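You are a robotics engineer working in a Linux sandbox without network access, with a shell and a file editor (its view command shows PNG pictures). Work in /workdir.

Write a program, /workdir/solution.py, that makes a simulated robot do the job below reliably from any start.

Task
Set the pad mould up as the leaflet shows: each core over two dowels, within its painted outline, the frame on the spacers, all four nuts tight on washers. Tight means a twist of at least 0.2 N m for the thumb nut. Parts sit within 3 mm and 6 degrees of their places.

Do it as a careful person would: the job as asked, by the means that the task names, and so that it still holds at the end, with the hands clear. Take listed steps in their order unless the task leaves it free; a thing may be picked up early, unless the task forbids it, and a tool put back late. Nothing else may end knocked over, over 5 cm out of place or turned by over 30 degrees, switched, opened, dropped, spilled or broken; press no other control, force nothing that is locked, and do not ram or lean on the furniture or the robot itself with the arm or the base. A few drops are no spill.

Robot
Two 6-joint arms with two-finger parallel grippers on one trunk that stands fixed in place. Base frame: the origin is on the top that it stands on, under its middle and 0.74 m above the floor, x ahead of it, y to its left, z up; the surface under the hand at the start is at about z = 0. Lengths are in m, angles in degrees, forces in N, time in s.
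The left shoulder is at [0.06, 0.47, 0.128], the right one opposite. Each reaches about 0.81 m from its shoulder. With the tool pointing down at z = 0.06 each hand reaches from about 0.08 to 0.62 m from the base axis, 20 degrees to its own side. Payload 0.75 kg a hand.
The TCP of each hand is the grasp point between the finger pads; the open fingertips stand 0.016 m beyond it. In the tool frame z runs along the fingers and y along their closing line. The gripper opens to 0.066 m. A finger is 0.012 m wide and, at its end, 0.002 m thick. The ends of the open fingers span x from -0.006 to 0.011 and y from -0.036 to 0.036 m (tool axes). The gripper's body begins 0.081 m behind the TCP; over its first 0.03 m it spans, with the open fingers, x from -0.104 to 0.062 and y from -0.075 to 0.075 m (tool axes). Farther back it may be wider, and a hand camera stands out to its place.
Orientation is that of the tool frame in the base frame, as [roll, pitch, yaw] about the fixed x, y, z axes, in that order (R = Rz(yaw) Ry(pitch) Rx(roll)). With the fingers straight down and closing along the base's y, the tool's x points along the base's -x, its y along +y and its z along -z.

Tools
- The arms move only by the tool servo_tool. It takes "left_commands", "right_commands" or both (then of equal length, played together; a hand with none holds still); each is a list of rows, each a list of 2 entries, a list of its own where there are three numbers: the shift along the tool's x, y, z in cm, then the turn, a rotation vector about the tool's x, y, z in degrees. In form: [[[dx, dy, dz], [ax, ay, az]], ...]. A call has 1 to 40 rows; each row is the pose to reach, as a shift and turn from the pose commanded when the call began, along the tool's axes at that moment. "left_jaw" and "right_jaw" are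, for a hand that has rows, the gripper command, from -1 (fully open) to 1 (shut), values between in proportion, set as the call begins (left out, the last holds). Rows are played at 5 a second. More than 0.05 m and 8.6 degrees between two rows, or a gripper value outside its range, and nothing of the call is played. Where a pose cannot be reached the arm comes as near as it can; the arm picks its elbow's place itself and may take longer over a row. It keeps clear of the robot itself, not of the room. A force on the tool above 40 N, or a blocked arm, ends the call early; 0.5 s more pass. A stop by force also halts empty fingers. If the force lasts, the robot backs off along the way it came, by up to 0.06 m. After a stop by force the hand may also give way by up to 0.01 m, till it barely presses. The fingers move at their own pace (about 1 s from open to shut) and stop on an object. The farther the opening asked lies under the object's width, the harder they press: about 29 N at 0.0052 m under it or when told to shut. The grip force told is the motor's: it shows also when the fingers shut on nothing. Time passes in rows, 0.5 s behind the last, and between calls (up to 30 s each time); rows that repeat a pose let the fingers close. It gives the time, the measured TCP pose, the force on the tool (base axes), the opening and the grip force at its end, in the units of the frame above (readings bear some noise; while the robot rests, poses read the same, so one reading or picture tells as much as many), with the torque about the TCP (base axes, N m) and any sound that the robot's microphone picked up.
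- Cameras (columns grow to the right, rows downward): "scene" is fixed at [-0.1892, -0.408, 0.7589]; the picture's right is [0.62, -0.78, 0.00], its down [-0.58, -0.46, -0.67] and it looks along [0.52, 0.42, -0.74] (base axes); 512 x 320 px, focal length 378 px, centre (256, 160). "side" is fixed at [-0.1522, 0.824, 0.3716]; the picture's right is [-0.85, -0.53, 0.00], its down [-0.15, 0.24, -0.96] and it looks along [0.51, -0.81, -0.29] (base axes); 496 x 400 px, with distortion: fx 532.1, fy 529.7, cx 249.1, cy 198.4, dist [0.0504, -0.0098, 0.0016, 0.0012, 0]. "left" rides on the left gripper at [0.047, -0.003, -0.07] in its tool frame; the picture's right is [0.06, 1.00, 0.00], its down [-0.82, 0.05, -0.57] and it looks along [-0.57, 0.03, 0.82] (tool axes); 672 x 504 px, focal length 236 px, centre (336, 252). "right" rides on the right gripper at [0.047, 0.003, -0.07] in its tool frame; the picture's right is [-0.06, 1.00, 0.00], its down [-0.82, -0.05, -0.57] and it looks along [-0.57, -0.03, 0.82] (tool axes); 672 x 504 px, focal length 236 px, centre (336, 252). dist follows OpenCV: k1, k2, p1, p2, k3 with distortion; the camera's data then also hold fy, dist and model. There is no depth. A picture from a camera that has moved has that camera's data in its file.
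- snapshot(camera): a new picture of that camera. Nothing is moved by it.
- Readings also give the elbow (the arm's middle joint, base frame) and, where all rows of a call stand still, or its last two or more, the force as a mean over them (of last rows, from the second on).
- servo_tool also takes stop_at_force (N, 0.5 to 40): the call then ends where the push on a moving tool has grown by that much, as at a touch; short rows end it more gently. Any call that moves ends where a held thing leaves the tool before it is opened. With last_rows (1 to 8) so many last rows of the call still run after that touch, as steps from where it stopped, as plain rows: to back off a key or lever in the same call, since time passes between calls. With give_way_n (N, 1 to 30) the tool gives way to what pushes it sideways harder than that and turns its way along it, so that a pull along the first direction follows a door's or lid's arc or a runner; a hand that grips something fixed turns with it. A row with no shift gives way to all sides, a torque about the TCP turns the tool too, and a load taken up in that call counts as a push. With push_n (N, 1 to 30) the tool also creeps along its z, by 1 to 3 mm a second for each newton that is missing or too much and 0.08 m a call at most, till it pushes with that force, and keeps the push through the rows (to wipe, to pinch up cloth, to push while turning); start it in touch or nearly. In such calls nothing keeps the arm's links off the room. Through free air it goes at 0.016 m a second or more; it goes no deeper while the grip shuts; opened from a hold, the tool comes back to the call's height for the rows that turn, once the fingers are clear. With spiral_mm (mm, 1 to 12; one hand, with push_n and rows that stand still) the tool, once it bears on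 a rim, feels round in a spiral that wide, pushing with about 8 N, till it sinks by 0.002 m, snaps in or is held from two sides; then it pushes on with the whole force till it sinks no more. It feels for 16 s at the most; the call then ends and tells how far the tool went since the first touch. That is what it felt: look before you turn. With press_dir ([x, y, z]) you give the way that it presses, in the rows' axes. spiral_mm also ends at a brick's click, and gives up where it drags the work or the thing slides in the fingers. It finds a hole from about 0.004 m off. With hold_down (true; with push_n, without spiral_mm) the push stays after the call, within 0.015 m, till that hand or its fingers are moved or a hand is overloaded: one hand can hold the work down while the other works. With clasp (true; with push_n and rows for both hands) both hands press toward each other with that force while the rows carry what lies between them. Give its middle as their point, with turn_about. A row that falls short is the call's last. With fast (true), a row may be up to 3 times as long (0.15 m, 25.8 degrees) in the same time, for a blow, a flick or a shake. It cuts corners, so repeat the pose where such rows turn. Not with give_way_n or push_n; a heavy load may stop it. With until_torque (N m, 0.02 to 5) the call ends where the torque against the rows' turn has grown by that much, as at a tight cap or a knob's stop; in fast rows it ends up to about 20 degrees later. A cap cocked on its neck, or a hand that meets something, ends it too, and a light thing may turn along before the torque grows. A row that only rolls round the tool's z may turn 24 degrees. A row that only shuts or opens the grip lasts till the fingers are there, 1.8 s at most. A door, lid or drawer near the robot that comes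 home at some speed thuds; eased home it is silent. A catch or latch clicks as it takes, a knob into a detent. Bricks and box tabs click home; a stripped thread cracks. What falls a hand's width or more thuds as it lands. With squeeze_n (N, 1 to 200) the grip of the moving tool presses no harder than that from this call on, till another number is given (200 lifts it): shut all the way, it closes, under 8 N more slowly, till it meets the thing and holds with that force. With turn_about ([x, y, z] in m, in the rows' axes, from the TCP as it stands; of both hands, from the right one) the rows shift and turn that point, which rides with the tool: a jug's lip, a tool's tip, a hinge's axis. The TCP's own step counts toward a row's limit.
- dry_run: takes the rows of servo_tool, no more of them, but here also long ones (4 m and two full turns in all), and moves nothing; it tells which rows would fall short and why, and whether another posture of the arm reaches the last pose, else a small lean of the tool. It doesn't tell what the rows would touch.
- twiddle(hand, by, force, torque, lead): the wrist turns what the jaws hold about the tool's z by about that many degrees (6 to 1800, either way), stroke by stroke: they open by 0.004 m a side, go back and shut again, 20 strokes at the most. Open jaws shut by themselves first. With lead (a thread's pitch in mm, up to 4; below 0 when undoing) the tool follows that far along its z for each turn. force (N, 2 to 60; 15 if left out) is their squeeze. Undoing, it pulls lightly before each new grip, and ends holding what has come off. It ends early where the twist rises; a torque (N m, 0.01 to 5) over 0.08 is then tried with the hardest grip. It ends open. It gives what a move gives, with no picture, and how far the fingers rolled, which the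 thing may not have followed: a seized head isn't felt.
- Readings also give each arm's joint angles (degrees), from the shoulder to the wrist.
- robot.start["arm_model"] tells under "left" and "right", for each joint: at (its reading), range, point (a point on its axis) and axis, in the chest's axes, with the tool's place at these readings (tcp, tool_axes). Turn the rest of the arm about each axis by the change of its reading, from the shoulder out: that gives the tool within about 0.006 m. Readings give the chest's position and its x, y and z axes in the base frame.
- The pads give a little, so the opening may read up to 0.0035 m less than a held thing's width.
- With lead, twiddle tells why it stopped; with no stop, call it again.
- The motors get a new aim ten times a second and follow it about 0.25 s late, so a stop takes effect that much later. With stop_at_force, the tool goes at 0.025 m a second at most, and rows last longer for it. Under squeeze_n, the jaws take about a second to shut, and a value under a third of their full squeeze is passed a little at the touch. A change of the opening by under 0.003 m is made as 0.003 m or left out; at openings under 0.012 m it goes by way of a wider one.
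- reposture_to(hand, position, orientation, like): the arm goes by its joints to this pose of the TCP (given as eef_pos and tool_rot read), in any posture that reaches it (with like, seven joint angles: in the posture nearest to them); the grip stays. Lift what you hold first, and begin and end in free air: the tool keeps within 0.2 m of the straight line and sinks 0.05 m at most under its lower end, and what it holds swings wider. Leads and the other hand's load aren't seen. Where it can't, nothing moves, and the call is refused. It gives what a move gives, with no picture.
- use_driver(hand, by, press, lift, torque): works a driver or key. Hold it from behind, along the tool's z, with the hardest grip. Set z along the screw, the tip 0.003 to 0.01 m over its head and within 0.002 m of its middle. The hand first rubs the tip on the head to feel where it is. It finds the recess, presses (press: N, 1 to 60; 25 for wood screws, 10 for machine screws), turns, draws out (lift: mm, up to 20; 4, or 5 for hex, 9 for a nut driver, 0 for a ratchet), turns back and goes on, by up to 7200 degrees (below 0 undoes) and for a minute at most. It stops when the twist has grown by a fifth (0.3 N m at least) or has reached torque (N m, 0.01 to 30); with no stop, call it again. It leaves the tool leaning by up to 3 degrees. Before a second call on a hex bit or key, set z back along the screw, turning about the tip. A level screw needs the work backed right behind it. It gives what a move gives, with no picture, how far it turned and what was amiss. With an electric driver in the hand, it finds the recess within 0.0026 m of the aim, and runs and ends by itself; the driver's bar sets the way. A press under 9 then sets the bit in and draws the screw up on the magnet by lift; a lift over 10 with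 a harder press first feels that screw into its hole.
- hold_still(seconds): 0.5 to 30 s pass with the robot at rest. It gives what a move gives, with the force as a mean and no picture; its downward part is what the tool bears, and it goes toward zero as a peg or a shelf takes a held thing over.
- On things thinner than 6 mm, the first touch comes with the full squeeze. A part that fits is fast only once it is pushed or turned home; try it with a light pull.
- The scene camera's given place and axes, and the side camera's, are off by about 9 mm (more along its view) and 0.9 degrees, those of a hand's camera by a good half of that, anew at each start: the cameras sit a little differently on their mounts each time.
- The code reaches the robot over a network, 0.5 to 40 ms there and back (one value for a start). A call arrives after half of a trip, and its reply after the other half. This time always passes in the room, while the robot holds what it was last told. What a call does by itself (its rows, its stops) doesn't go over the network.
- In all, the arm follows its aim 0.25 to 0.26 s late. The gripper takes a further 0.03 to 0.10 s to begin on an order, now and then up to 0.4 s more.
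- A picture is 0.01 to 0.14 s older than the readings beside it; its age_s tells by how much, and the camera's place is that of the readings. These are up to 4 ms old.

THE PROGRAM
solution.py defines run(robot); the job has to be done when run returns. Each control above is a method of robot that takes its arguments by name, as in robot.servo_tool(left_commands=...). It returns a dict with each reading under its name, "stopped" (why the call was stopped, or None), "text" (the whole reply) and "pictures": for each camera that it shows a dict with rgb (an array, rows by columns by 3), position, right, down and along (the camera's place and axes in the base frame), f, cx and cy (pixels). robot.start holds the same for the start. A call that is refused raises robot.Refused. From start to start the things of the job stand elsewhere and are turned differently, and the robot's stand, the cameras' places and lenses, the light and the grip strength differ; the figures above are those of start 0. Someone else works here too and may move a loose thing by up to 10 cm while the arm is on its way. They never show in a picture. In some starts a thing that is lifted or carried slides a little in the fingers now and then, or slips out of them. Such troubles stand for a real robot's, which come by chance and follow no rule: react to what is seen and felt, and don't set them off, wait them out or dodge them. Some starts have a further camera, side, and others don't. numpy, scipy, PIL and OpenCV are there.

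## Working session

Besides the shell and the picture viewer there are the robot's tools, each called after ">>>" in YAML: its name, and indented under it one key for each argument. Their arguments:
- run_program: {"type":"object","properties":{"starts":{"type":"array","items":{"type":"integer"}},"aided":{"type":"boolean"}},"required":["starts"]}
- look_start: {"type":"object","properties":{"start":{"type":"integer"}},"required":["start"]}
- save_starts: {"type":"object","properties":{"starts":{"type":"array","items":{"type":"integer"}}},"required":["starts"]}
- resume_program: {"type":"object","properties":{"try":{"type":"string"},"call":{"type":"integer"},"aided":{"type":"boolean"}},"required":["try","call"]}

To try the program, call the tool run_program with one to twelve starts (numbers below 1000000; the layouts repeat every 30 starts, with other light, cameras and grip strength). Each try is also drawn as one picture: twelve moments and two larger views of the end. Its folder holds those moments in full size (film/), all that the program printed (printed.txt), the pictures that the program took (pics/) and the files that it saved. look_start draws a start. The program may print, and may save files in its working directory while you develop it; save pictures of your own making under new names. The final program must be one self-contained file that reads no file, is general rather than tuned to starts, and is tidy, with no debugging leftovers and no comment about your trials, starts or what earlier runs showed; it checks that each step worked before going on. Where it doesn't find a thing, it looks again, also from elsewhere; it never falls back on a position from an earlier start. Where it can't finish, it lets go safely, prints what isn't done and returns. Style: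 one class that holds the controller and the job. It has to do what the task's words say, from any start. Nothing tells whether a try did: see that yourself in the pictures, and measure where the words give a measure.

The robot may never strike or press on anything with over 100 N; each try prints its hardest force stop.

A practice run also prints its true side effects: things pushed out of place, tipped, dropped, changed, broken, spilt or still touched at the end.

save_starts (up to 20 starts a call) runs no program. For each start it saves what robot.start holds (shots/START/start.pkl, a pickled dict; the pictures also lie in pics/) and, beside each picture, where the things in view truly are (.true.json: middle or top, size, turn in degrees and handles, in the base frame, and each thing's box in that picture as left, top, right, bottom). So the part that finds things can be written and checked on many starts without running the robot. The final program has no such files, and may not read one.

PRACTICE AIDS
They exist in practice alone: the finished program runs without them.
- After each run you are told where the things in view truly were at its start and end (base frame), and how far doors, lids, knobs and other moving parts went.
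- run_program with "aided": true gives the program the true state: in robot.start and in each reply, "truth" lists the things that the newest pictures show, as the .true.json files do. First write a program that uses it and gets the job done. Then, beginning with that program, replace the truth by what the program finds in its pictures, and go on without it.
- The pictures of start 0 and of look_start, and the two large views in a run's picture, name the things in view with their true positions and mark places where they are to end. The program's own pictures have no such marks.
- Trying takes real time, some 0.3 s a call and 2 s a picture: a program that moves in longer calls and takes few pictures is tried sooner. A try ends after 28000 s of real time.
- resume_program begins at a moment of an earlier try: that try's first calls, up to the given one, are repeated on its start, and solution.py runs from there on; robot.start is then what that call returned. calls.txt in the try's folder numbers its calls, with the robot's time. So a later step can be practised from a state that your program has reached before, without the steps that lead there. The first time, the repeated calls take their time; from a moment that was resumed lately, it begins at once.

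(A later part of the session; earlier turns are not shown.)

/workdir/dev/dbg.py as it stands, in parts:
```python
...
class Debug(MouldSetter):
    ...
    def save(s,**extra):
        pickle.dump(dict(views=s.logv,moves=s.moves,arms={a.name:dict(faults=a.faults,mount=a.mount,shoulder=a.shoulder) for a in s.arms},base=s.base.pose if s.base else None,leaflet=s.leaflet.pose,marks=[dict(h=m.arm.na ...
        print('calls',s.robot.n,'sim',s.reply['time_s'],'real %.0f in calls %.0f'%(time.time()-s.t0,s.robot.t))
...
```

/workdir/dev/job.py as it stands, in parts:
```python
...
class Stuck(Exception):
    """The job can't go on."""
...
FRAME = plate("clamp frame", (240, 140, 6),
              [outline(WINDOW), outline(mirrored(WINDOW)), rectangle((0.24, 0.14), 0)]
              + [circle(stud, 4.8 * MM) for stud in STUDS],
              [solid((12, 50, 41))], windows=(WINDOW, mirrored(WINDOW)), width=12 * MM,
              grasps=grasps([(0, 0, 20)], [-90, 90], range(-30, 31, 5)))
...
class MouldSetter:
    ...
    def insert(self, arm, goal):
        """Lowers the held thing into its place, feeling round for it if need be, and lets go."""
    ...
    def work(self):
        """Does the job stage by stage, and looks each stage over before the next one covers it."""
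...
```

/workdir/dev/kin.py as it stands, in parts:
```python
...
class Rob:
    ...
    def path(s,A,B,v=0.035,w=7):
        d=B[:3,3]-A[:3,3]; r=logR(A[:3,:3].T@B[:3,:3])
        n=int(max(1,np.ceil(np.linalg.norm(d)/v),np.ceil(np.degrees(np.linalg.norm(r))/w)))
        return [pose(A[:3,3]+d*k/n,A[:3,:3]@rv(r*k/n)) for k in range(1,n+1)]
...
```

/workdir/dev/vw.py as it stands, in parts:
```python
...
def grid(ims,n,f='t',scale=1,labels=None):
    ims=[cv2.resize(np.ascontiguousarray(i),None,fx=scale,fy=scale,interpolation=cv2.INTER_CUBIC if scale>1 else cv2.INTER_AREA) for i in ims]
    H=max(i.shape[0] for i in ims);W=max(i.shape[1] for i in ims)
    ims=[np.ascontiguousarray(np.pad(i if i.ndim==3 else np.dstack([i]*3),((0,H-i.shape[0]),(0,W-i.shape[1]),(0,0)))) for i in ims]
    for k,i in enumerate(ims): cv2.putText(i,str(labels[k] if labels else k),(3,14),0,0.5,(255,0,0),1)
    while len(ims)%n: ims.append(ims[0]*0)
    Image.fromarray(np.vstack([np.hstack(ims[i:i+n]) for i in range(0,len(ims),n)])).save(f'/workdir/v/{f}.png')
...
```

>>> run_program:
  starts: [221,228,231,232,234,235,236,237,238,239]

```text
start 221: the program ran to its end; ended at 2365 s after 1295 calls; force stops 4, the hardest at 47 N; side effects: none; picture: runs/044_start221/film.png
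truly, at the start (base frame, m): mould base middle [0.29, 0.106, 0.029], turned -93.0 degrees; left pad core middle [0.262, 0.292, 0.026], turned -94.0 degrees; right pad core middle [0.262, 0.49, 0.026], turned 135.0 degrees; clamp frame middle [0.415, 0.407, 0.032], turned -89.0 degrees; dowel pin middle [0.473, -0.288, 0.022], turned 140.0 degrees; spacer sleeve middle [0.311, -0.049, 0.006], turned -175.0 degrees; thick washer middle [0.323, -0.099, 0.018], turned 90.0 degrees; dowel pin middle [0.355, -0.251, 0.022], turned -165.0 degrees; spacer sleeve middle [0.394, -0.298, 0.01], turned 132.0 degrees; thick washer middle [0.323, -0.153, 0.018], turned 90.0 degrees; dowel pin middle [0.418, -0.147, 0.022], turned 134.0 degrees; spacer sleeve middle [0.421, -0.181, 0.014], turned -32.0 degrees; thick washer middle [0.323, -0.207, 0.018], turned 90.0 degrees; dowel pin middle [0.463, -0.172, 0.022], turned -115.0 degrees; spacer sleeve middle [0.46, -0.13, 0.014], turned -51.0 degrees; thick washer middle [0.323, -0.261, 0.018], turned 90.0 degrees
truly, at the end (base frame, m): mould base middle [0.29, 0.107, 0.029], turned -93.0 degrees; left pad core middle [0.292, 0.155, 0.038], turned -93.0 degrees; right pad core middle [0.287, 0.059, 0.038], turned -94.0 degrees; clamp frame middle [0.289, 0.107, 0.055], turned -93.0 degrees; dowel pin middle [0.274, 0.153, 0.021], turned 176.0 degrees; spacer sleeve middle [0.246, 0.211, 0.026], turned -22.0 degrees; thick washer middle [0.246, 0.211, 0.04], turned -148.0 degrees; dowel pin middle [0.316, 0.152, 0.021], turned 27.0 degrees; spacer sleeve middle [0.346, 0.205, 0.026], turned -9.0 degrees; thick washer middle [0.234, 0.007, 0.04], turned -115.0 degrees; dowel pin middle [0.311, 0.058, 0.021], turned 8.0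 degrees; spacer sleeve middle [0.335, 0.002, 0.026], turned -57.0 degrees; thick washer middle [0.334, 0.002, 0.04], turned 8.0 degrees; dowel pin middle [0.27, 0.063, 0.021], turned -25.0 degrees; spacer sleeve middle [0.234, 0.007, 0.026], turned 68.0 degrees; thick washer middle [0.345, 0.206, 0.04], turned -88.0 degrees
Trying again: the dowel can't be brought to its place by either hand.
Trying again: the right arm stopped: stopped in row 7 (right hand): the held thing left the tool; the commanded pose is now the measured one.
The mould is set up.

start 228: the program ran to its end; ended at 2152 s after 1161 calls; force stops 0; side effects: none; picture: runs/044_start228/film.png
truly, at the start (base frame, m): mould base middle [0.315, 0.115, 0.029], turned -151.0 degrees; left pad core middle [0.276, 0.328, 0.026], turned -177.0 degrees; right pad core middle [0.269, 0.463, 0.026], turned 3.0 degrees; clamp frame middle [0.41, 0.403, 0.032], turned -87.0 degrees; dowel pin middle [0.418, -0.24, 0.022], turned -80.0 degrees; spacer sleeve middle [0.439, -0.041, 0.006], turned 168.0 degrees; thick washer middle [0.323, -0.099, 0.018], turned 90.0 degrees; dowel pin middle [0.402, -0.164, 0.022], turned -175.0 degrees; spacer sleeve middle [0.42, -0.201, 0.014], turned 134.0 degrees; thick washer middle [0.323, -0.153, 0.018], turned 90.0 degrees; dowel pin middle [0.443, -0.304, 0.005], turned 168.0 degrees; spacer sleeve middle [0.5, -0.243, 0.008], turned 93.0 degrees; thick washer middle [0.323, -0.207, 0.018], turned 90.0 degrees; dowel pin middle [0.384, -0.191, 0.022], turned 91.0 degrees; spacer sleeve middle [0.357, -0.248, 0.014], turned -86.0 degrees; thick washer middle [0.323, -0.261, 0.018], turned 90.0 degrees
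truly, at the end (base frame, m): mould base middle [0.314, 0.115, 0.029], turned -150.0 degrees; left pad core middle [0.355, 0.14, 0.038], turned -150.0 degrees; right pad core middle [0.273, 0.092, 0.038], turned -150.0 degrees; clamp frame middle [0.315, 0.115, 0.055], turned -150.0 degrees; dowel pin middle [0.285, 0.071, 0.021], turned 114.0 degrees; spacer sleeve middle [0.377, 0.209, 0.026], turned -155.0 degrees; thick washer middle [0.378, 0.209, 0.04], turned 171.0 degrees; dowel pin middle [0.367, 0.118, 0.021], turned -170.0 degrees; spacer sleeve middle [0.201, 0.107, 0.026], turned -114.0 degrees; thick washer middle [0.25, 0.021, 0.04], turned -126.0 degrees; dowel pin middle [0.266, 0.108, 0.021], turned 44.0 degrees; spacer sleeve middle [0.428, 0.122, 0.026], turned 22.0 degrees; thick washer middle [0.427, 0.122, 0.04], turned -174.0 degrees; dowel pin middle [0.344, 0.153, 0.021], turned -129.0 degrees; spacer sleeve middle [0.251, 0.02, 0.026], turned 68.0 degrees; thick washer middle [0.201, 0.108, 0.04], turned -157.0 degrees
The mould is set up.

start 231: the program ran to its end; ended at 2382 s after 1347 calls; force stops 0; side effects: none; picture: runs/044_start231/film.png
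truly, at the start (base frame, m): mould base middle [0.346, 0.063, 0.029], turned 12.0 degrees; left pad core middle [0.268, 0.318, 0.026], turned 178.0 degrees; right pad core middle [0.251, 0.485, 0.026], turned -76.0 degrees; clamp frame middle [0.408, 0.382, 0.032], turned -92.0 degrees; dowel pin middle [0.475, -0.23, 0.022], turned 120.0 degrees; spacer sleeve middle [0.387, -0.099, 0.014], turned 90.0 degrees; thick washer middle [0.323, -0.099, 0.018], turned 90.0 degrees; dowel pin middle [0.485, -0.125, 0.022], turned -179.0 degrees; spacer sleeve middle [0.362, -0.174, 0.014], turned 7.0 degrees; thick washer middle [0.323, -0.153, 0.018], turned 90.0 degrees; dowel pin middle [0.273, -0.098, 0.022], turned -169.0 degrees; spacer sleeve middle [0.404, -0.151, 0.014], turned -122.0 degrees; thick washer middle [0.323, -0.207, 0.018], turned 90.0 degrees; dowel pin middle [0.357, -0.284, 0.022], turned -24.0 degrees; spacer sleeve middle [0.363, -0.251, 0.014], turned -124.0 degrees; thick washer middle [0.323, -0.261, 0.018], turned 90.0 degrees
truly, at the end (base frame, m): mould base middle [0.346, 0.063, 0.029], turned 12.0 degrees; left pad core middle [0.3, 0.052, 0.038], turned 12.0 degrees; right pad core middle [0.394, 0.073, 0.038], turned 12.0 degrees; clamp frame middle [0.346, 0.063, 0.055], turned 12.0 degrees; dowel pin middle [0.306, 0.036, 0.021], turned -48.0 degrees; spacer sleeve middle [0.257, -0.007, 0.026], turned -141.0 degrees; thick washer middle [0.257, -0.007, 0.04], turned -152.0 degrees; dowel pin middle [0.394, 0.055, 0.021], turned 180.0 degrees; spacer sleeve middle [0.236, 0.09, 0.026], turned 126.0 degrees; thick washer middle [0.436, 0.132, 0.04], turned 169.0 degrees; dowel pin middle [0.387, 0.096, 0.021], turned -90.0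 degrees; spacer sleeve middle [0.457, 0.035, 0.026], turned -114.0 degrees; thick washer middle [0.457, 0.035, 0.04], turned 62.0 degrees; dowel pin middle [0.295, 0.076, 0.021], turned 26.0 degrees; spacer sleeve middle [0.436, 0.132, 0.026], turned 33.0 degrees; thick washer middle [0.236, 0.091, 0.04], turned -147.0 degrees
Trying again: the washer sticks on its way down.
The mould is set up.

start 232: the program ran to its end; ended at 2258 s after 1243 calls; force stops 0; side effects: none; picture: runs/044_start232/film.png
truly, at the start (base frame, m): mould base middle [0.196, 0.097, 0.029], turned 165.0 degrees; left pad core middle [0.177, 0.311, 0.026], turned -64.0 degrees; right pad core middle [0.216, 0.457, 0.026], turned 1.0 degrees; clamp frame middle [0.408, 0.454, 0.032], turned -6.0 degrees; dowel pin middle [0.209, -0.112, 0.022], turned 4.0 degrees; spacer sleeve middle [0.275, -0.035, 0.006], turned 171.0 degrees; thick washer middle [0.273, -0.099, 0.018], turned 90.0 degrees; dowel pin middle [0.349, -0.257, 0.022], turned -124.0 degrees; spacer sleeve middle [0.433, -0.186, 0.014], turned 46.0 degrees; thick washer middle [0.273, -0.153, 0.018], turned 90.0 degrees; dowel pin middle [0.447, -0.265, 0.014], turned -148.0 degrees; spacer sleeve middle [0.173, -0.119, 0.014], turned -104.0 degrees; thick washer middle [0.273, -0.207, 0.018], turned 90.0 degrees; dowel pin middle [0.38, -0.237, 0.022], turned 113.0 degrees; spacer sleeve middle [0.18, -0.052, 0.008], turned -177.0 degrees; thick washer middle [0.273, -0.261, 0.018], turned 90.0 degrees
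truly, at the end (base frame, m): mould base middle [0.196, 0.1, 0.029], turned 163.0 degrees; left pad core middle [0.241, 0.087, 0.038], turned 163.0 degrees; right pad core middle [0.151, 0.115, 0.038], turned 163.0 degrees; clamp frame middle [0.196, 0.101, 0.055], turned 163.0 degrees; thick washer middle [0.308, 0.118, 0.04], turned 141.0 degrees; dowel pin middle [0.234, 0.064, 0.021], turned -176.0 degrees; spacer sleeve middle [0.113, 0.179, 0.026], turned -8.0 degrees; thick washer middle [0.083, 0.082, 0.04], turned -3.0 degrees; dowel pin middle [0.244, 0.104, 0.021], turned -94.0 degrees; spacer sleeve middle [0.084, 0.083, 0.026], turned -134.0 degrees; thick washer middle [0.113, 0.178, 0.04], turned -10.0 degrees; dowel pin middle [0.158, 0.131, 0.021], turned -134.0 degrees; thick washer middle [0.278, 0.022, 0.04], turned 31.0 degrees; thumb nut middle [0.308, 0.118, 0.05], turned -119.0 degrees; thumb nut middle [0.083, 0.083, 0.05], turned -162.0 degrees; thumb nut middle [0.113, 0.178, 0.05], turned -94.0 degrees
Trying again: the spacer isn't where it was.
The mould is set up.

start 234: the program ran to its end; ended at 2284 s after 1285 calls; force stops 0; side effects: none; picture: runs/044_start234/film.png
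truly, at the start (base frame, m): mould base middle [0.28, 0.114, 0.029], turned 17.0 degrees; left pad core middle [0.264, 0.289, 0.026], turned 18.0 degrees; right pad core middle [0.239, 0.455, 0.026], turned 110.0 degrees; clamp frame middle [0.468, 0.415, 0.032], turned 11.0 degrees; dowel pin middle [0.468, -0.264, 0.022], turned -32.0 degrees; spacer sleeve middle [0.444, -0.006, 0.006], turned 2.0 degrees; thick washer middle [0.323, -0.099, 0.018], turned 90.0 degrees; dowel pin middle [0.248, -0.144, 0.022], turned 91.0 degrees; spacer sleeve middle [0.412, -0.256, 0.014], turned -37.0 degrees; thick washer middle [0.323, -0.153, 0.018], turned 90.0 degrees; dowel pin middle [0.37, -0.267, 0.022], turned 12.0 degrees; spacer sleeve middle [0.361, -0.184, 0.014], turned -42.0 degrees; thick washer middle [0.323, -0.207, 0.018], turned 90.0 degrees; dowel pin middle [0.481, -0.237, 0.022], turned 123.0 degrees; spacer sleeve middle [0.404, -0.298, 0.01], turned 87.0 degrees; thick washer middle [0.323, -0.261, 0.018], turned 90.0 degrees
truly, at the end (base frame, m): mould base middle [0.279, 0.114, 0.029], turned 17.0 degrees; left pad core middle [0.234, 0.1, 0.038], turned 17.0 degrees; right pad core middle [0.324, 0.129, 0.038], turned 17.0 degrees; clamp frame middle [0.279, 0.114, 0.055], turned 17.0 degrees; dowel pin middle [0.327, 0.11, 0.021], turned 18.0 degrees; spacer sleeve middle [0.197, 0.036, 0.026], turned -82.0 degrees; thick washer middle [0.362, 0.192, 0.04], turned 158.0 degrees; dowel pin middle [0.227, 0.123, 0.021], turned 137.0 degrees; spacer sleeve middle [0.168, 0.131, 0.026], turned 71.0 degrees; thick washer middle [0.392, 0.096, 0.04], turned 115.0 degrees; dowel pin middle [0.242, 0.083, 0.021], turned 91.0 degrees; spacer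 sleeve middle [0.361, 0.193, 0.026], turned 86.0 degrees; thick washer middle [0.167, 0.131, 0.04], turned -176.0 degrees; dowel pin middle [0.317, 0.151, 0.021], turned -138.0 degrees; spacer sleeve middle [0.392, 0.096, 0.026], turned -123.0 degrees; thick washer middle [0.198, 0.036, 0.04], turned -139.0 degrees
Trying again: the left arm stopped: stopped in row 1 (left hand): the held thing left the tool; the commanded pose is now the measured one.
Trying again: the right arm stopped: out of reach.
Trying again: the right arm stopped: stopped in row 6 (right hand): the held thing left the tool; the commanded pose is now the measured one.
The mould is set up.

start 235: the program ran to its end; ended at 791 s after 517 calls; force stops 3, the hardest at 40 N; side effects: mould spacer3 is still touched; picture: runs/044_start235/film.png
truly, at the start (base frame, m): mould base middle [0.268, 0.086, 0.029], turned -1.0 degrees; left pad core middle [0.265, 0.28, 0.026], turned 179.0 degrees; right pad core middle [0.236, 0.406, 0.026], turned -140.0 degrees; clamp frame middle [0.406, 0.32, 0.032], turned 95.0 degrees; dowel pin middle [0.272, -0.111, 0.014], turned 108.0 degrees; spacer sleeve middle [0.38, -0.07, 0.006], turned 102.0 degrees; thick washer middle [0.323, -0.149, 0.018], turned 90.0 degrees; dowel pin middle [0.487, -0.133, 0.022], turned 15.0 degrees; spacer sleeve middle [0.487, -0.349, 0.01], turned 96.0 degrees; thick washer middle [0.323, -0.203, 0.018], turned 90.0 degrees; dowel pin middle [0.468, -0.286, 0.022], turned -136.0 degrees; spacer sleeve middle [0.471, -0.236, 0.014], turned -179.0 degrees; thick washer middle [0.323, -0.257, 0.018], turned 90.0 degrees; dowel pin middle [0.507, -0.199, 0.005], turned 89.0 degrees; spacer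 sleeve middle [0.464, -0.164, 0.014], turned -32.0 degrees; thick washer middle [0.323, -0.311, 0.018], turned 90.0 degrees
truly, at the end (base frame, m): mould base middle [0.273, 0.067, 0.029], turned -11.0 degrees; left pad core middle [0.226, 0.077, 0.038], turned -11.0 degrees; right pad core middle [0.32, 0.059, 0.038], turned -10.0 degrees; clamp frame middle [0.406, 0.32, 0.032], turned 95.0 degrees; dowel pin middle [0.231, 0.1, 0.021], turned 11.0 degrees; spacer sleeve middle [0.164, 0.037, 0.026], turned 13.0 degrees; thick washer middle [0.323, -0.149, 0.018], turned 90.0 degrees; dowel pin middle [0.225, 0.058, 0.021], turned 130.0 degrees; spacer sleeve middle [0.487, -0.349, 0.01], turned 96.0 degrees; thick washer middle [0.323, -0.203, 0.018], turned 90.0 degrees; dowel pin middle [0.324, 0.082, 0.021], turned -109.0 degrees; spacer sleeve middle [0.383, 0.097, 0.026], turned -106.0 degrees; thick washer middle [0.323, -0.257, 0.018], turned 90.0 degrees; dowel pin middle [0.314, 0.041, 0.021], turned 44.0 degrees; spacer sleeve middle [0.37, -0.409, 0.153], turned -157.0 degrees; thick washer middle [0.323, -0.311, 0.018], turned 90.0 degrees
Trying again: the spacer sticks on its way down.
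Trying again: a move was refused: row 1 steps farther than a row can; nothing moved.
Trying again: a move was refused: row 1 steps farther than a row can; nothing moved.
Trying again: a move was refused: row 1 steps farther than a row can; nothing moved.
Trying again: a move was refused: row 1 steps farther than a row can; nothing moved.
Trying again: a move was refused: row 1 steps farther than a row can; nothing moved.
Trying again: a move was refused: row 1 steps farther than a row can; nothing moved.
Trying again: a move was refused: row 1 steps farther than a row can; nothing moved.
Trying again: a move was refused: row 1 steps farther than a row can; nothing moved.
Trying again: a move was refused: row 1 steps farther than a row can; nothing moved.
Trying again: a move was refused: row 1 steps farther than a row can; nothing moved.
Trying again: a move was refused: row 1 steps farther than a row can; nothing moved.
Trying again: a move was refused: row 1 steps farther than a row can; nothing moved.
Trying again: a move was refused: row 1 steps farther than a row can; nothing moved.
Trying again: a move was refused: row 1 steps farther than a row can; nothing moved.
Trying again: a move was refused: row 1 steps farther than a row can; nothing moved.
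Giving up: a spacer couldn't be put in. Not done: 2 x spacer, 1 x clamp frame, 4 x washer, 4 x thumb nut.

start 236: the program ran to its end; ended at 2086 s after 1121 calls; force stops 0; side effects: none; picture: runs/044_start236/film.png
truly, at the start (base frame, m): mould base middle [0.265, 0.123, 0.029], turned -159.0 degrees; left pad core middle [0.261, 0.306, 0.026], turned 97.0 degrees; right pad core middle [0.256, 0.443, 0.026], turned 165.0 degrees; clamp frame middle [0.488, 0.417, 0.032], turned 11.0 degrees; dowel pin middle [0.378, -0.299, 0.014], turned -10.0 degrees; spacer sleeve middle [0.311, -0.05, 0.006], turned 105.0 degrees; thick washer middle [0.323, -0.099, 0.018], turned 90.0 degrees; dowel pin middle [0.474, -0.105, 0.022], turned -154.0 degrees; spacer sleeve middle [0.487, -0.301, 0.008], turned 7.0 degrees; thick washer middle [0.323, -0.153, 0.018], turned 90.0 degrees; dowel pin middle [0.498, -0.197, 0.014], turned -118.0 degrees; spacer sleeve middle [0.499, -0.056, 0.008], turned 120.0 degrees; thick washer middle [0.323, -0.207, 0.018], turned 90.0 degrees; dowel pin middle [0.45, -0.304, 0.005], turned 169.0 degrees; spacer sleeve middle [0.421, -0.167, 0.014], turned -126.0 degrees; thick washer middle [0.323, -0.261, 0.018], turned 90.0 degrees
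truly, at the end (base frame, m): mould base middle [0.265, 0.123, 0.029], turned -159.0 degrees; left pad core middle [0.31, 0.14, 0.038], turned -159.0 degrees; right pad core middle [0.22, 0.105, 0.038], turned -159.0 degrees; clamp frame middle [0.265, 0.123, 0.055], turned -159.0 degrees; dowel pin middle [0.301, 0.155, 0.021], turned -13.0 degrees; spacer sleeve middle [0.342, 0.206, 0.026], turned -137.0 degrees; thick washer middle [0.343, 0.206, 0.04], turned 163.0 degrees; dowel pin middle [0.23, 0.083, 0.021], turned -8.0 degrees; spacer sleeve middle [0.152, 0.134, 0.026], turned 147.0 degrees; thick washer middle [0.152, 0.133, 0.04], turned 162.0 degrees; dowel pin middle [0.318, 0.116, 0.021], turned -89.0 degrees; spacer sleeve middle [0.378, 0.112, 0.026], turned -2.0 degrees; thick washer middle [0.378, 0.112, 0.04], turned 73.0 degrees; spacer sleeve middle [0.188, 0.04, 0.026], turned 59.0 degrees; thick washer middle [0.188, 0.04, 0.04], turned -140.0 degrees; thumb nut middle [0.378, 0.112, 0.05], turned 86.0 degrees
The mould is set up.

start 237: the program ran to its end; ended at 2479 s after 1397 calls; force stops 0; side effects: none; picture: runs/044_start237/film.png
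truly, at the start (base frame, m): mould base middle [0.368, 0.115, 0.029], turned -1.0 degrees; left pad core middle [0.265, 0.304, 0.026], turned -7.0 degrees; right pad core middle [0.252, 0.459, 0.026], turned 147.0 degrees; clamp frame middle [0.412, 0.409, 0.032], turned -89.0 degrees; dowel pin middle [0.504, -0.144, 0.005], turned -90.0 degrees; spacer sleeve middle [0.389, -0.045, 0.006], turned 89.0 degrees; thick washer middle [0.323, -0.099, 0.018], turned 90.0 degrees; dowel pin middle [0.226, -0.11, 0.022], turned -87.0 degrees; spacer sleeve middle [0.502, -0.296, 0.008], turned -127.0 degrees; thick washer middle [0.323, -0.153, 0.018], turned 90.0 degrees; dowel pin middle [0.307, -0.062, 0.014], turned -3.0 degrees; spacer sleeve middle [0.422, -0.171, 0.014], turned 70.0 degrees; thick washer middle [0.323, -0.207, 0.018], turned 90.0 degrees; spacer sleeve middle [0.402, -0.227, 0.014], turned -113.0 degrees; thick washer middle [0.323, -0.261, 0.018], turned 90.0 degrees; thumb nut middle [0.496, -0.186, 0.011], turned -44.0 degrees
truly, at the end (base frame, m): mould base middle [0.368, 0.116, 0.029], turned -1.0 degrees; left pad core middle [0.319, 0.117, 0.038], turned -1.0 degrees; right pad core middle [0.416, 0.117, 0.038], turned -1.0 degrees; clamp frame middle [0.368, 0.117, 0.055], turned -1.0 degrees; thick washer middle [0.471, 0.165, 0.04], turned 155.0 degrees; dowel pin middle [0.323, 0.099, 0.021], turned -91.0 degrees; spacer sleeve middle [0.267, 0.167, 0.026], turned -84.0 degrees; thick washer middle [0.47, 0.065, 0.04], turned 126.0 degrees; dowel pin middle [0.321, 0.141, 0.021], turned -101.0 degrees; spacer sleeve middle [0.47, 0.166, 0.026], turned -180.0 degrees; thick washer middle [0.267, 0.168, 0.04], turned 3.0 degrees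; spacer sleeve middle [0.47, 0.065, 0.026], turned -53.0 degrees; thick washer middle [0.265, 0.068, 0.04], turned 158.0 degrees; thumb nut middle [0.47, 0.066, 0.05], turned -39.0 degrees; thumb nut middle [0.266, 0.067, 0.05], turned 177.0 degrees; thumb nut middle [0.267, 0.167, 0.05], turned 10.0 degrees
The mould is set up.

start 238: the program ran to its end; ended at 2185 s after 1191 calls; force stops 0; side effects: none; picture: runs/044_start238/film.png
truly, at the start (base frame, m): mould base middle [0.344, 0.081, 0.029], turned -105.0 degrees; left pad core middle [0.235, 0.308, 0.026], turned -37.0 degrees; right pad core middle [0.249, 0.479, 0.026], turned 96.0 degrees; clamp frame middle [0.415, 0.372, 0.032], turned -91.0 degrees; dowel pin middle [0.5, -0.146, 0.014], turned 13.0 degrees; spacer sleeve middle [0.42, -0.099, 0.014], turned -125.0 degrees; thick washer middle [0.323, -0.099, 0.018], turned 90.0 degrees; dowel pin middle [0.409, -0.215, 0.022], turned 42.0 degrees; spacer sleeve middle [0.481, -0.239, 0.014], turned 60.0 degrees; thick washer middle [0.323, -0.153, 0.018], turned 90.0 degrees; dowel pin middle [0.387, -0.18, 0.022], turned -117.0 degrees; spacer sleeve middle [0.455, -0.284, 0.014], turned 65.0 degrees; thick washer middle [0.323, -0.207, 0.018], turned 90.0 degrees; dowel pin middle [0.42, -0.287, 0.022], turned 93.0 degrees; spacer sleeve middle [0.389, -0.148, 0.014], turned -55.0 degrees; thick washer middle [0.323, -0.261, 0.018], turned 90.0 degrees
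truly, at the end (base frame, m): mould base middle [0.344, 0.082, 0.029], turned -105.0 degrees; left pad core middle [0.356, 0.127, 0.038], turned -105.0 degrees; right pad core middle [0.331, 0.036, 0.038], turned -105.0 degrees; clamp frame middle [0.344, 0.082, 0.055], turned -105.0 degrees; dowel pin middle [0.315, 0.043, 0.021], turned 50.0 degrees; spacer sleeve middle [0.269, -0.004, 0.026], turned 50.0 degrees; thick washer middle [0.323, 0.193, 0.04], turned -144.0 degrees; dowel pin middle [0.339, 0.129, 0.021], turned 51.0 degrees; spacer sleeve middle [0.367, -0.03, 0.026], turned -3.0 degrees; thick washer middle [0.366, -0.03, 0.04], turned 0.0 degrees; dowel pin middle [0.355, 0.03, 0.021], turned 73.0 degrees; spacer sleeve middle [0.419, 0.167, 0.026], turned -164.0 degrees; thick washer middle [0.269, -0.004, 0.04], turned -132.0 degrees; dowel pin middle [0.38, 0.121, 0.021], turned -167.0 degrees; spacer sleeve middle [0.322, 0.193, 0.026], turned 128.0 degrees; thick washer middle [0.419, 0.167, 0.04], turned -153.0 degrees
The mould is set up.

start 239: the program ran to its end; ended at 2172 s after 1194 calls; force stops 0; side effects: none; picture: runs/044_start239/film.png
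truly, at the start (base frame, m): mould base middle [0.3, 0.098, 0.029], turned -82.0 degrees; left pad core middle [0.256, 0.298, 0.026], turned 54.0 degrees; right pad core middle [0.269, 0.463, 0.026], turned 0.0 degrees; clamp frame middle [0.407, 0.395, 0.032], turned -90.0 degrees; dowel pin middle [0.416, -0.184, 0.022], turned 64.0 degrees; spacer sleeve middle [0.418, -0.022, 0.006], turned 117.0 degrees; thick washer middle [0.323, -0.099, 0.018], turned 90.0 degrees; dowel pin middle [0.426, -0.252, 0.022], turned 141.0 degrees; spacer sleeve middle [0.365, -0.241, 0.014], turned -61.0 degrees; thick washer middle [0.323, -0.153, 0.018], turned 90.0 degrees; dowel pin middle [0.357, -0.307, 0.005], turned 180.0 degrees; spacer sleeve middle [0.46, -0.083, 0.014], turned 4.0 degrees; thick washer middle [0.323, -0.207, 0.018], turned 90.0 degrees; dowel pin middle [0.504, -0.088, 0.005], turned -90.0 degrees; spacer sleeve middle [0.447, -0.299, 0.008], turned 179.0 degrees; thick washer middle [0.323, -0.261, 0.018], turned 90.0 degrees
truly, at the end (base frame, m): mould base middle [0.299, 0.098, 0.029], turned -82.0 degrees; left pad core middle [0.293, 0.145, 0.038], turned -81.0 degrees; right pad core middle [0.305, 0.051, 0.038], turned -81.0 degrees; clamp frame middle [0.299, 0.098, 0.055], turned -82.0 degrees; dowel pin middle [0.317, 0.148, 0.021], turned 85.0 degrees; spacer sleeve middle [0.236, 0.191, 0.026], turned -134.0 degrees; thick washer middle [0.236, 0.192, 0.04], turned -31.0 degrees; dowel pin middle [0.275, 0.14, 0.021], turned -124.0 degrees; spacer sleeve middle [0.363, 0.003, 0.026], turned -124.0 degrees; thick washer middle [0.363, 0.004, 0.04], turned -1.0 degrees; spacer sleeve middle [0.264, -0.01, 0.026], turned -120.0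 degrees; thick washer middle [0.264, -0.01, 0.04], turned -9.0 degrees; dowel pin middle [0.288, 0.051, 0.021], turned 174.0 degrees; spacer sleeve middle [0.335, 0.206, 0.026], turned 75.0 degrees; thick washer middle [0.335, 0.206, 0.04], turned 96.0 degrees; thumb nut middle [0.236, 0.192, 0.05], turned -50.0 degrees
Trying again: the thumb nut isn't where it was.
The mould is set up.
```

```bash
cd /workdir && cat runs/044_start235/printed.txt | head -3; awk '$1>=455' runs/044_start235/calls.txt | cut -c1-170 | awk '{printf "%s;", $0}' | cut -c1-3500; echo; grep -n -v "servo_tool$\|snapshot$" runs/044_start221/calls.txt | cut -c1-200 | head -70 | tr '\n' ';'
```

```text
Trying again: the spacer sticks on its way down.
Trying again: a move was refused: row 1 steps farther than a row can; nothing moved.
Trying again: a move was refused: row 1 steps farther than a row can; nothing moved.
455 718.1 s servo_tool;456 721.7 s servo_tool;457 721.7 s snapshot;458 723.1 s servo_tool;459 724.4 s servo_tool;460 725.8 s servo_tool;461 727.1 s servo_tool;462 728.6 s servo_tool;463 731.4 s servo_tool;464 732.3 s servo_tool;465 734.3 s servo_tool;466 735.6 s servo_tool;467 737.6 s servo_tool;468 739.6 s servo_tool;469 739.6 s snapshot;470 743.1 s servo_tool;471 744.5 s servo_tool;472 749.2 s servo_tool;473 749.3 s snapshot;474 750.6 s servo_tool;475 752.4 s servo_tool;476 753.5 s servo_tool;477 755.3 s servo_tool;478 756.2 s servo_tool;479 756.3 s snapshot;480 758.2 s servo_tool;481 762.2 s servo_tool;482 762.2 s snapshot;483 763.9 s servo_tool;484 765.2 s servo_tool;485 766.9 s servo_tool;486 768.3 s servo_tool;487 769.4 s servo_tool;488 770.8 s servo_tool;489 771.9 s servo_tool;490 773.5 s servo_tool;491 774.6 s servo_tool;492 775.5 s servo_tool;493 776.5 s servo_tool;494 777.8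 s servo_tool;495 779.0 s servo_tool;496 780.3 s servo_tool;497 783.1 s servo_tool;498 785.4 s servo_tool;499 787.0 s servo_tool;500 791.4 s servo_tool;

246:246 417.5 s reposture_to;248:248 419.6 s reposture_to;250:250 421.9 s reposture_to;252:252 424.0 s reposture_to;258:258 430.8 s reposture_to;490:490 769.2 s reposture_to;863:863 1436.2 s reposture_to;985:985 1711.2 s reposture_to;1099:1099 1977.3 s reposture_to;1234:1234 2283.5 s reposture_to;
```

View /workdir/runs/044_start235/film.png

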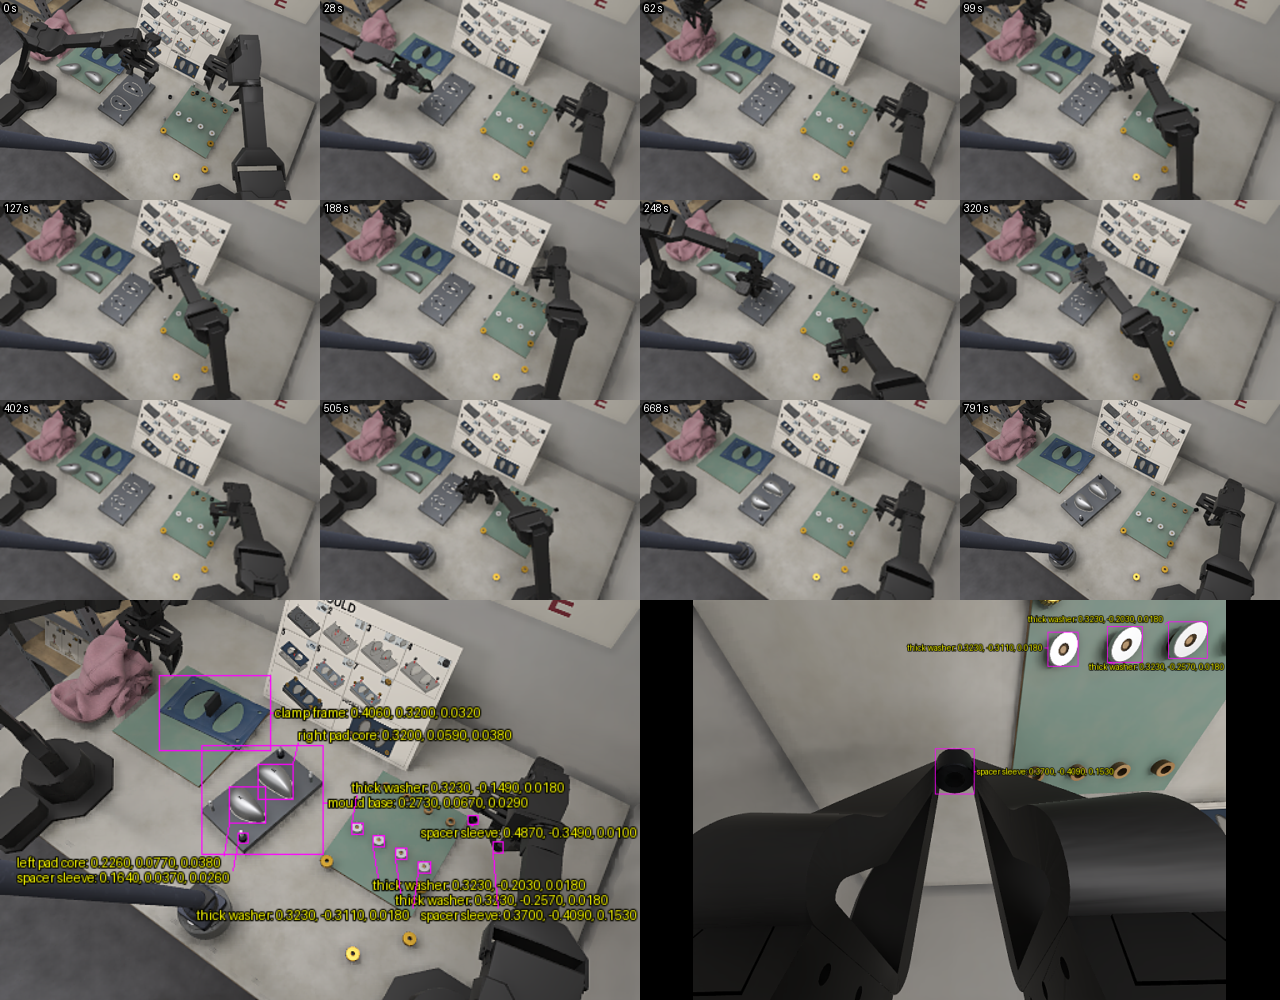

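```bash
cd /workdir && grep -v "servo_tool$\|snapshot$" runs/044_start235/calls.txt | tr '\n' ';'; cat > solution.py <<'E'
import sys; sys.path.insert(0,'/workdir/dev')
from dbg import *
class Short(Debug):
    def install(s,goal):
        if goal.kind is FRAME: raise Stuck('enough')
        return super().install(goal)
def run(robot):
    J=Short(robot)
    try: J.work()
    finally: J.save()
E
```

```text
205 343.4 s reposture_to;207 346.0 s reposture_to;211 350.5 s reposture_to;
```

>>> run_program:
  starts: [235,221]

```text
start 235: the program ran to its end; ended at 891 s after 571 calls; force stops 0; side effects: none; picture: runs/045_start235/film.png
truly, at the start (base frame, m): mould base middle [0.268, 0.086, 0.029], turned -1.0 degrees; left pad core middle [0.265, 0.28, 0.026], turned 179.0 degrees; right pad core middle [0.236, 0.406, 0.026], turned -140.0 degrees; clamp frame middle [0.406, 0.32, 0.032], turned 95.0 degrees; dowel pin middle [0.272, -0.111, 0.014], turned 108.0 degrees; spacer sleeve middle [0.38, -0.07, 0.006], turned 102.0 degrees; thick washer middle [0.323, -0.149, 0.018], turned 90.0 degrees; dowel pin middle [0.487, -0.133, 0.022], turned 15.0 degrees; spacer sleeve middle [0.487, -0.349, 0.01], turned 96.0 degrees; thick washer middle [0.323, -0.203, 0.018], turned 90.0 degrees; dowel pin middle [0.468, -0.286, 0.022], turned -136.0 degrees; spacer sleeve middle [0.471, -0.236, 0.014], turned -179.0 degrees; thick washer middle [0.323, -0.257, 0.018], turned 90.0 degrees; dowel pin middle [0.507, -0.199, 0.005], turned 89.0 degrees; spacer sleeve middle [0.464, -0.164, 0.014], turned -32.0 degrees; thick washer middle [0.323, -0.311, 0.018], turned 90.0 degrees
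truly, at the end (base frame, m): mould base middle [0.268, 0.086, 0.029], turned -1.0 degrees; left pad core middle [0.219, 0.088, 0.038], turned -1.0 degrees; right pad core middle [0.317, 0.086, 0.038], turned -1.0 degrees; clamp frame middle [0.406, 0.32, 0.032], turned 95.0 degrees; dowel pin middle [0.221, 0.111, 0.021], turned 12.0 degrees; spacer sleeve middle [0.165, 0.038, 0.026], turned 23.0 degrees; thick washer middle [0.323, -0.149, 0.018], turned 90.0 degrees; dowel pin middle [0.222, 0.069, 0.021], turned 141.0 degrees; spacer sleeve middle [0.167, 0.138, 0.026], turned 145.0 degrees; thick washer middle [0.323, -0.203, 0.018], turned 90.0 degrees; dowel pin middle [0.315, 0.11, 0.021], turned -122.0 degrees; spacer sleeve middle [0.37, 0.135, 0.026], turned -101.0 degrees; thick washer middle [0.323, -0.257, 0.018], turned 90.0 degrees; dowel pin middle [0.312, 0.068, 0.021], turned 63.0 degrees; spacer sleeve middle [0.368, 0.034, 0.026], turned -128.0 degrees; thick washer middle [0.323, -0.311, 0.018], turned 90.0 degrees
218 servo_tool STOPPED stopped in row 32 (right hand): the arm was blocked; the commanded pose is 
Giving up: enough. Not done: 1 x clamp frame, 4 x washer, 4 x thumb nut.
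calls 571 sim 890.7 real 534 in calls 425

start 221: the program ran to its end; ended at 763 s after 487 calls; force stops 0; side effects: none; picture: runs/045_start221/film.png
truly, at the start (base frame, m): mould base middle [0.29, 0.106, 0.029], turned -93.0 degrees; left pad core middle [0.262, 0.292, 0.026], turned -94.0 degrees; right pad core middle [0.262, 0.49, 0.026], turned 135.0 degrees; clamp frame middle [0.415, 0.407, 0.032], turned -89.0 degrees; dowel pin middle [0.473, -0.288, 0.022], turned 140.0 degrees; spacer sleeve middle [0.311, -0.049, 0.006], turned -175.0 degrees; thick washer middle [0.323, -0.099, 0.018], turned 90.0 degrees; dowel pin middle [0.355, -0.251, 0.022], turned -165.0 degrees; spacer sleeve middle [0.394, -0.298, 0.01], turned 132.0 degrees; thick washer middle [0.323, -0.153, 0.018], turned 90.0 degrees; dowel pin middle [0.418, -0.147, 0.022], turned 134.0 degrees; spacer sleeve middle [0.421, -0.181, 0.014], turned -32.0 degrees; thick washer middle [0.323, -0.207, 0.018], turned 90.0 degrees; dowel pin middle [0.463, -0.172, 0.022], turned -115.0 degrees; spacer sleeve middle [0.46, -0.13, 0.014], turned -51.0 degrees; thick washer middle [0.323, -0.261, 0.018], turned 90.0 degrees
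truly, at the end (base frame, m): mould base middle [0.29, 0.106, 0.029], turned -93.0 degrees; left pad core middle [0.292, 0.154, 0.038], turned -94.0 degrees; right pad core middle [0.287, 0.058, 0.038], turned -93.0 degrees; clamp frame middle [0.415, 0.407, 0.032], turned -89.0 degrees; dowel pin middle [0.311, 0.058, 0.021], turned 102.0 degrees; spacer sleeve middle [0.247, 0.211, 0.026], turned -25.0 degrees; thick washer middle [0.323, -0.099, 0.018], turned 90.0 degrees; dowel pin middle [0.317, 0.152, 0.021], turned 30.0 degrees; spacer sleeve middle [0.346, 0.205, 0.026], turned -8.0 degrees; thick washer middle [0.323, -0.153, 0.018], turned 90.0 degrees; dowel pin middle [0.275, 0.153, 0.021], turned 150.0 degrees; spacer sleeve middle [0.334, 0.001, 0.026], turned -57.0 degrees; thick washer middle [0.323, -0.207, 0.018], turned 90.0 degrees; dowel pin middle [0.27, 0.062, 0.021], turned -27.0 degrees; spacer sleeve middle [0.234, 0.007, 0.026], turned 79.0 degrees; thick washer middle [0.323, -0.261, 0.018], turned 90.0 degrees
Giving up: enough. Not done: 1 x clamp frame, 4 x washer, 4 x thumb nut.
calls 487 sim 763.1 real 462 in calls 367
```

```bash
cd /workdir/dev && cat > r5.py <<'E'
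from ld import *
import glob,json,re,sys
def pics(run):
    P=sorted((p for p in glob.glob(f'/workdir/runs/{run}/pics/*.png') if '/000_' not in p),key=lambda p:int(p.split('/')[-1].split('_')[0]))
    calls=[int(l.split()[0]) for l in open(f'/workdir/runs/{run}/calls.txt') if 'snapshot' in l]
    return dict(zip(calls,P))
def sheet(run,cs,n=3,crop=(slice(60,380),slice(120,560))):
    P=pics(run); grid([cv2.imread(P[c])[...,::-1][crop].copy() for c in cs],n,'t',labels=[f'{c} '+P[c].split('_')[-1][:-4] for c in cs])
if __name__=='__main__':
    P=pics('044_start235'); print([c for c in P if 180<c<260])
    print([c for c in pics('044_start221') if 215<c<290])
    sheet('044_start235',[469,473,479,482],2)
E
python3 r5.py; cat > ../solution.py <<'E'
def run(robot):
    print(robot.start['text'][:900])
E
```

```text
[187, 190, 202, 209, 213, 215, 217, 219, 221, 223, 225, 227, 229, 231, 233, 235, 237, 239, 242, 244, 246, 248, 250, 252, 254, 256, 258]
[216, 218, 220, 222, 224, 226, 229, 231, 233, 235, 237, 239, 241, 243, 254, 256, 260, 262, 264, 266, 268, 270, 272, 274, 276, 279, 281, 283, 285, 287, 289]
```

View /workdir/v/t.png

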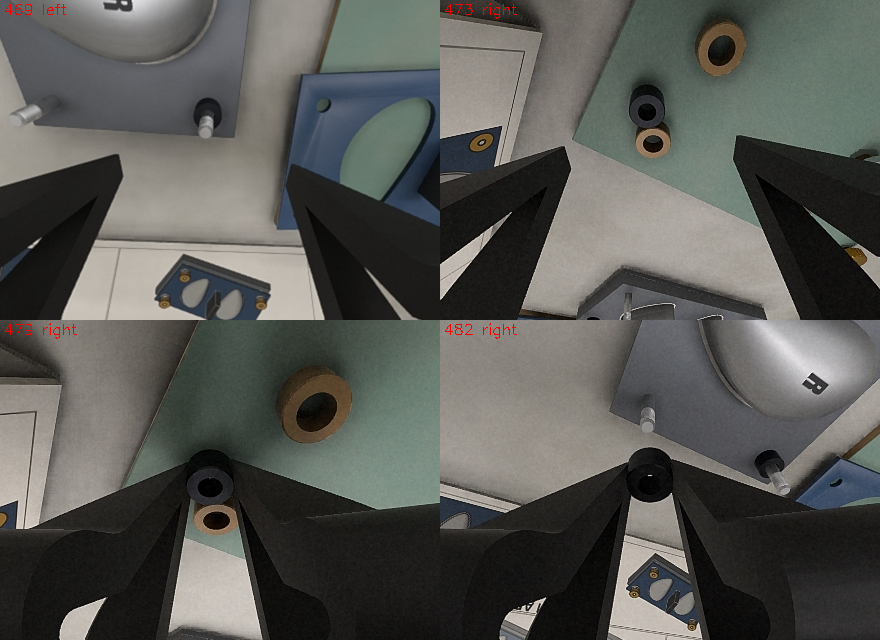

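>>> resume_program:
  try: "044_start235"
  call: 498

```text
start 235: the program ran to its end; ended at 785 s after 0 calls; force stops 3, the hardest at 40 N; side effects: mould spacer3 is still touched; picture: runs/046_start235/film.png
truly, at the start (base frame, m): mould base middle [0.268, 0.086, 0.029], turned -1.0 degrees; left pad core middle [0.265, 0.28, 0.026], turned 179.0 degrees; right pad core middle [0.236, 0.406, 0.026], turned -140.0 degrees; clamp frame middle [0.406, 0.32, 0.032], turned 95.0 degrees; dowel pin middle [0.272, -0.111, 0.014], turned 108.0 degrees; spacer sleeve middle [0.38, -0.07, 0.006], turned 102.0 degrees; thick washer middle [0.323, -0.149, 0.018], turned 90.0 degrees; dowel pin middle [0.487, -0.133, 0.022], turned 15.0 degrees; spacer sleeve middle [0.487, -0.349, 0.01], turned 96.0 degrees; thick washer middle [0.323, -0.203, 0.018], turned 90.0 degrees; dowel pin middle [0.468, -0.286, 0.022], turned -136.0 degrees; spacer sleeve middle [0.471, -0.236, 0.014], turned -179.0 degrees; thick washer middle [0.323, -0.257, 0.018], turned 90.0 degrees; dowel pin middle [0.507, -0.199, 0.005], turned 89.0 degrees; spacer sleeve middle [0.464, -0.164, 0.014], turned -32.0 degrees; thick washer middle [0.323, -0.311, 0.018], turned 90.0 degrees
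truly, at the end (base frame, m): mould base middle [0.268, 0.086, 0.029], turned -1.0 degrees; left pad core middle [0.219, 0.088, 0.038], turned -1.0 degrees; right pad core middle [0.316, 0.085, 0.038], turned -1.0 degrees; clamp frame middle [0.406, 0.32, 0.032], turned 95.0 degrees; dowel pin middle [0.221, 0.111, 0.021], turned 20.0 degrees; spacer sleeve middle [0.165, 0.038, 0.026], turned 24.0 degrees; thick washer middle [0.323, -0.149, 0.018], turned 90.0 degrees; dowel pin middle [0.222, 0.069, 0.021], turned 139.0 degrees; spacer sleeve middle [0.487, -0.349, 0.01], turned 96.0 degrees; thick washer middle [0.323, -0.203, 0.018], turned 90.0 degrees; dowel pin middle [0.315, 0.109, 0.021], turned -94.0 degrees; spacer sleeve middle [0.37, 0.135, 0.026], turned -98.0 degrees; thick washer middle [0.323, -0.257, 0.018], turned 90.0 degrees; dowel pin middle [0.312, 0.067, 0.021], turned 58.0 degrees; spacer sleeve middle [0.369, 0.035, 0.047], turned -128.0 degrees; thick washer middle [0.323, -0.311, 0.018], turned 90.0 degrees
time_s: 785.4
left_eef_pos: [0.3653, 0.4114, 0.158]
left_tool_rot: [-179.0, -1.7, -178.3]
left_wrist_force: [2.5, -1.3, -0.3]
left_ft_torque: [0.02, -0.03, 0.05]
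left_width: 0.0659
left_finger_force: 0.1
left_joint angles: [10.0, -6.5, 0.0, 111.0, 1.4, 76.9, 11.3]
left_elbow: [0.0849, 0.4661, 0.433]
right_eef_pos: [0.3714, 0.0428, 0.0586]
right_tool_rot: [-178.5, 14.7, -152.0]
right_wrist_force: [0.1, 1.5, 21.5]
right_ft_torque: [-0.42, 0.21, 0.0]
right_width: 0.0152
right_finger_force: 25.1
right_joint angles: [61.8, 47.6, 0.0, 49.0, -9.8, 72.2, 36.0]
right_elbow: [0.1838, -0.239, 0.286]
right joints allow a turn about the tool's z of: [130.0, -210.0]
chest position: [0.0, -0.0, 0.128]
chest axes: [[1.0, 0.0, 0.0002], [0.0, 1.0, 0.0], [-0.0002, 0.0, 1.0]]
stops so far: 3, the hardest at 40 N
```

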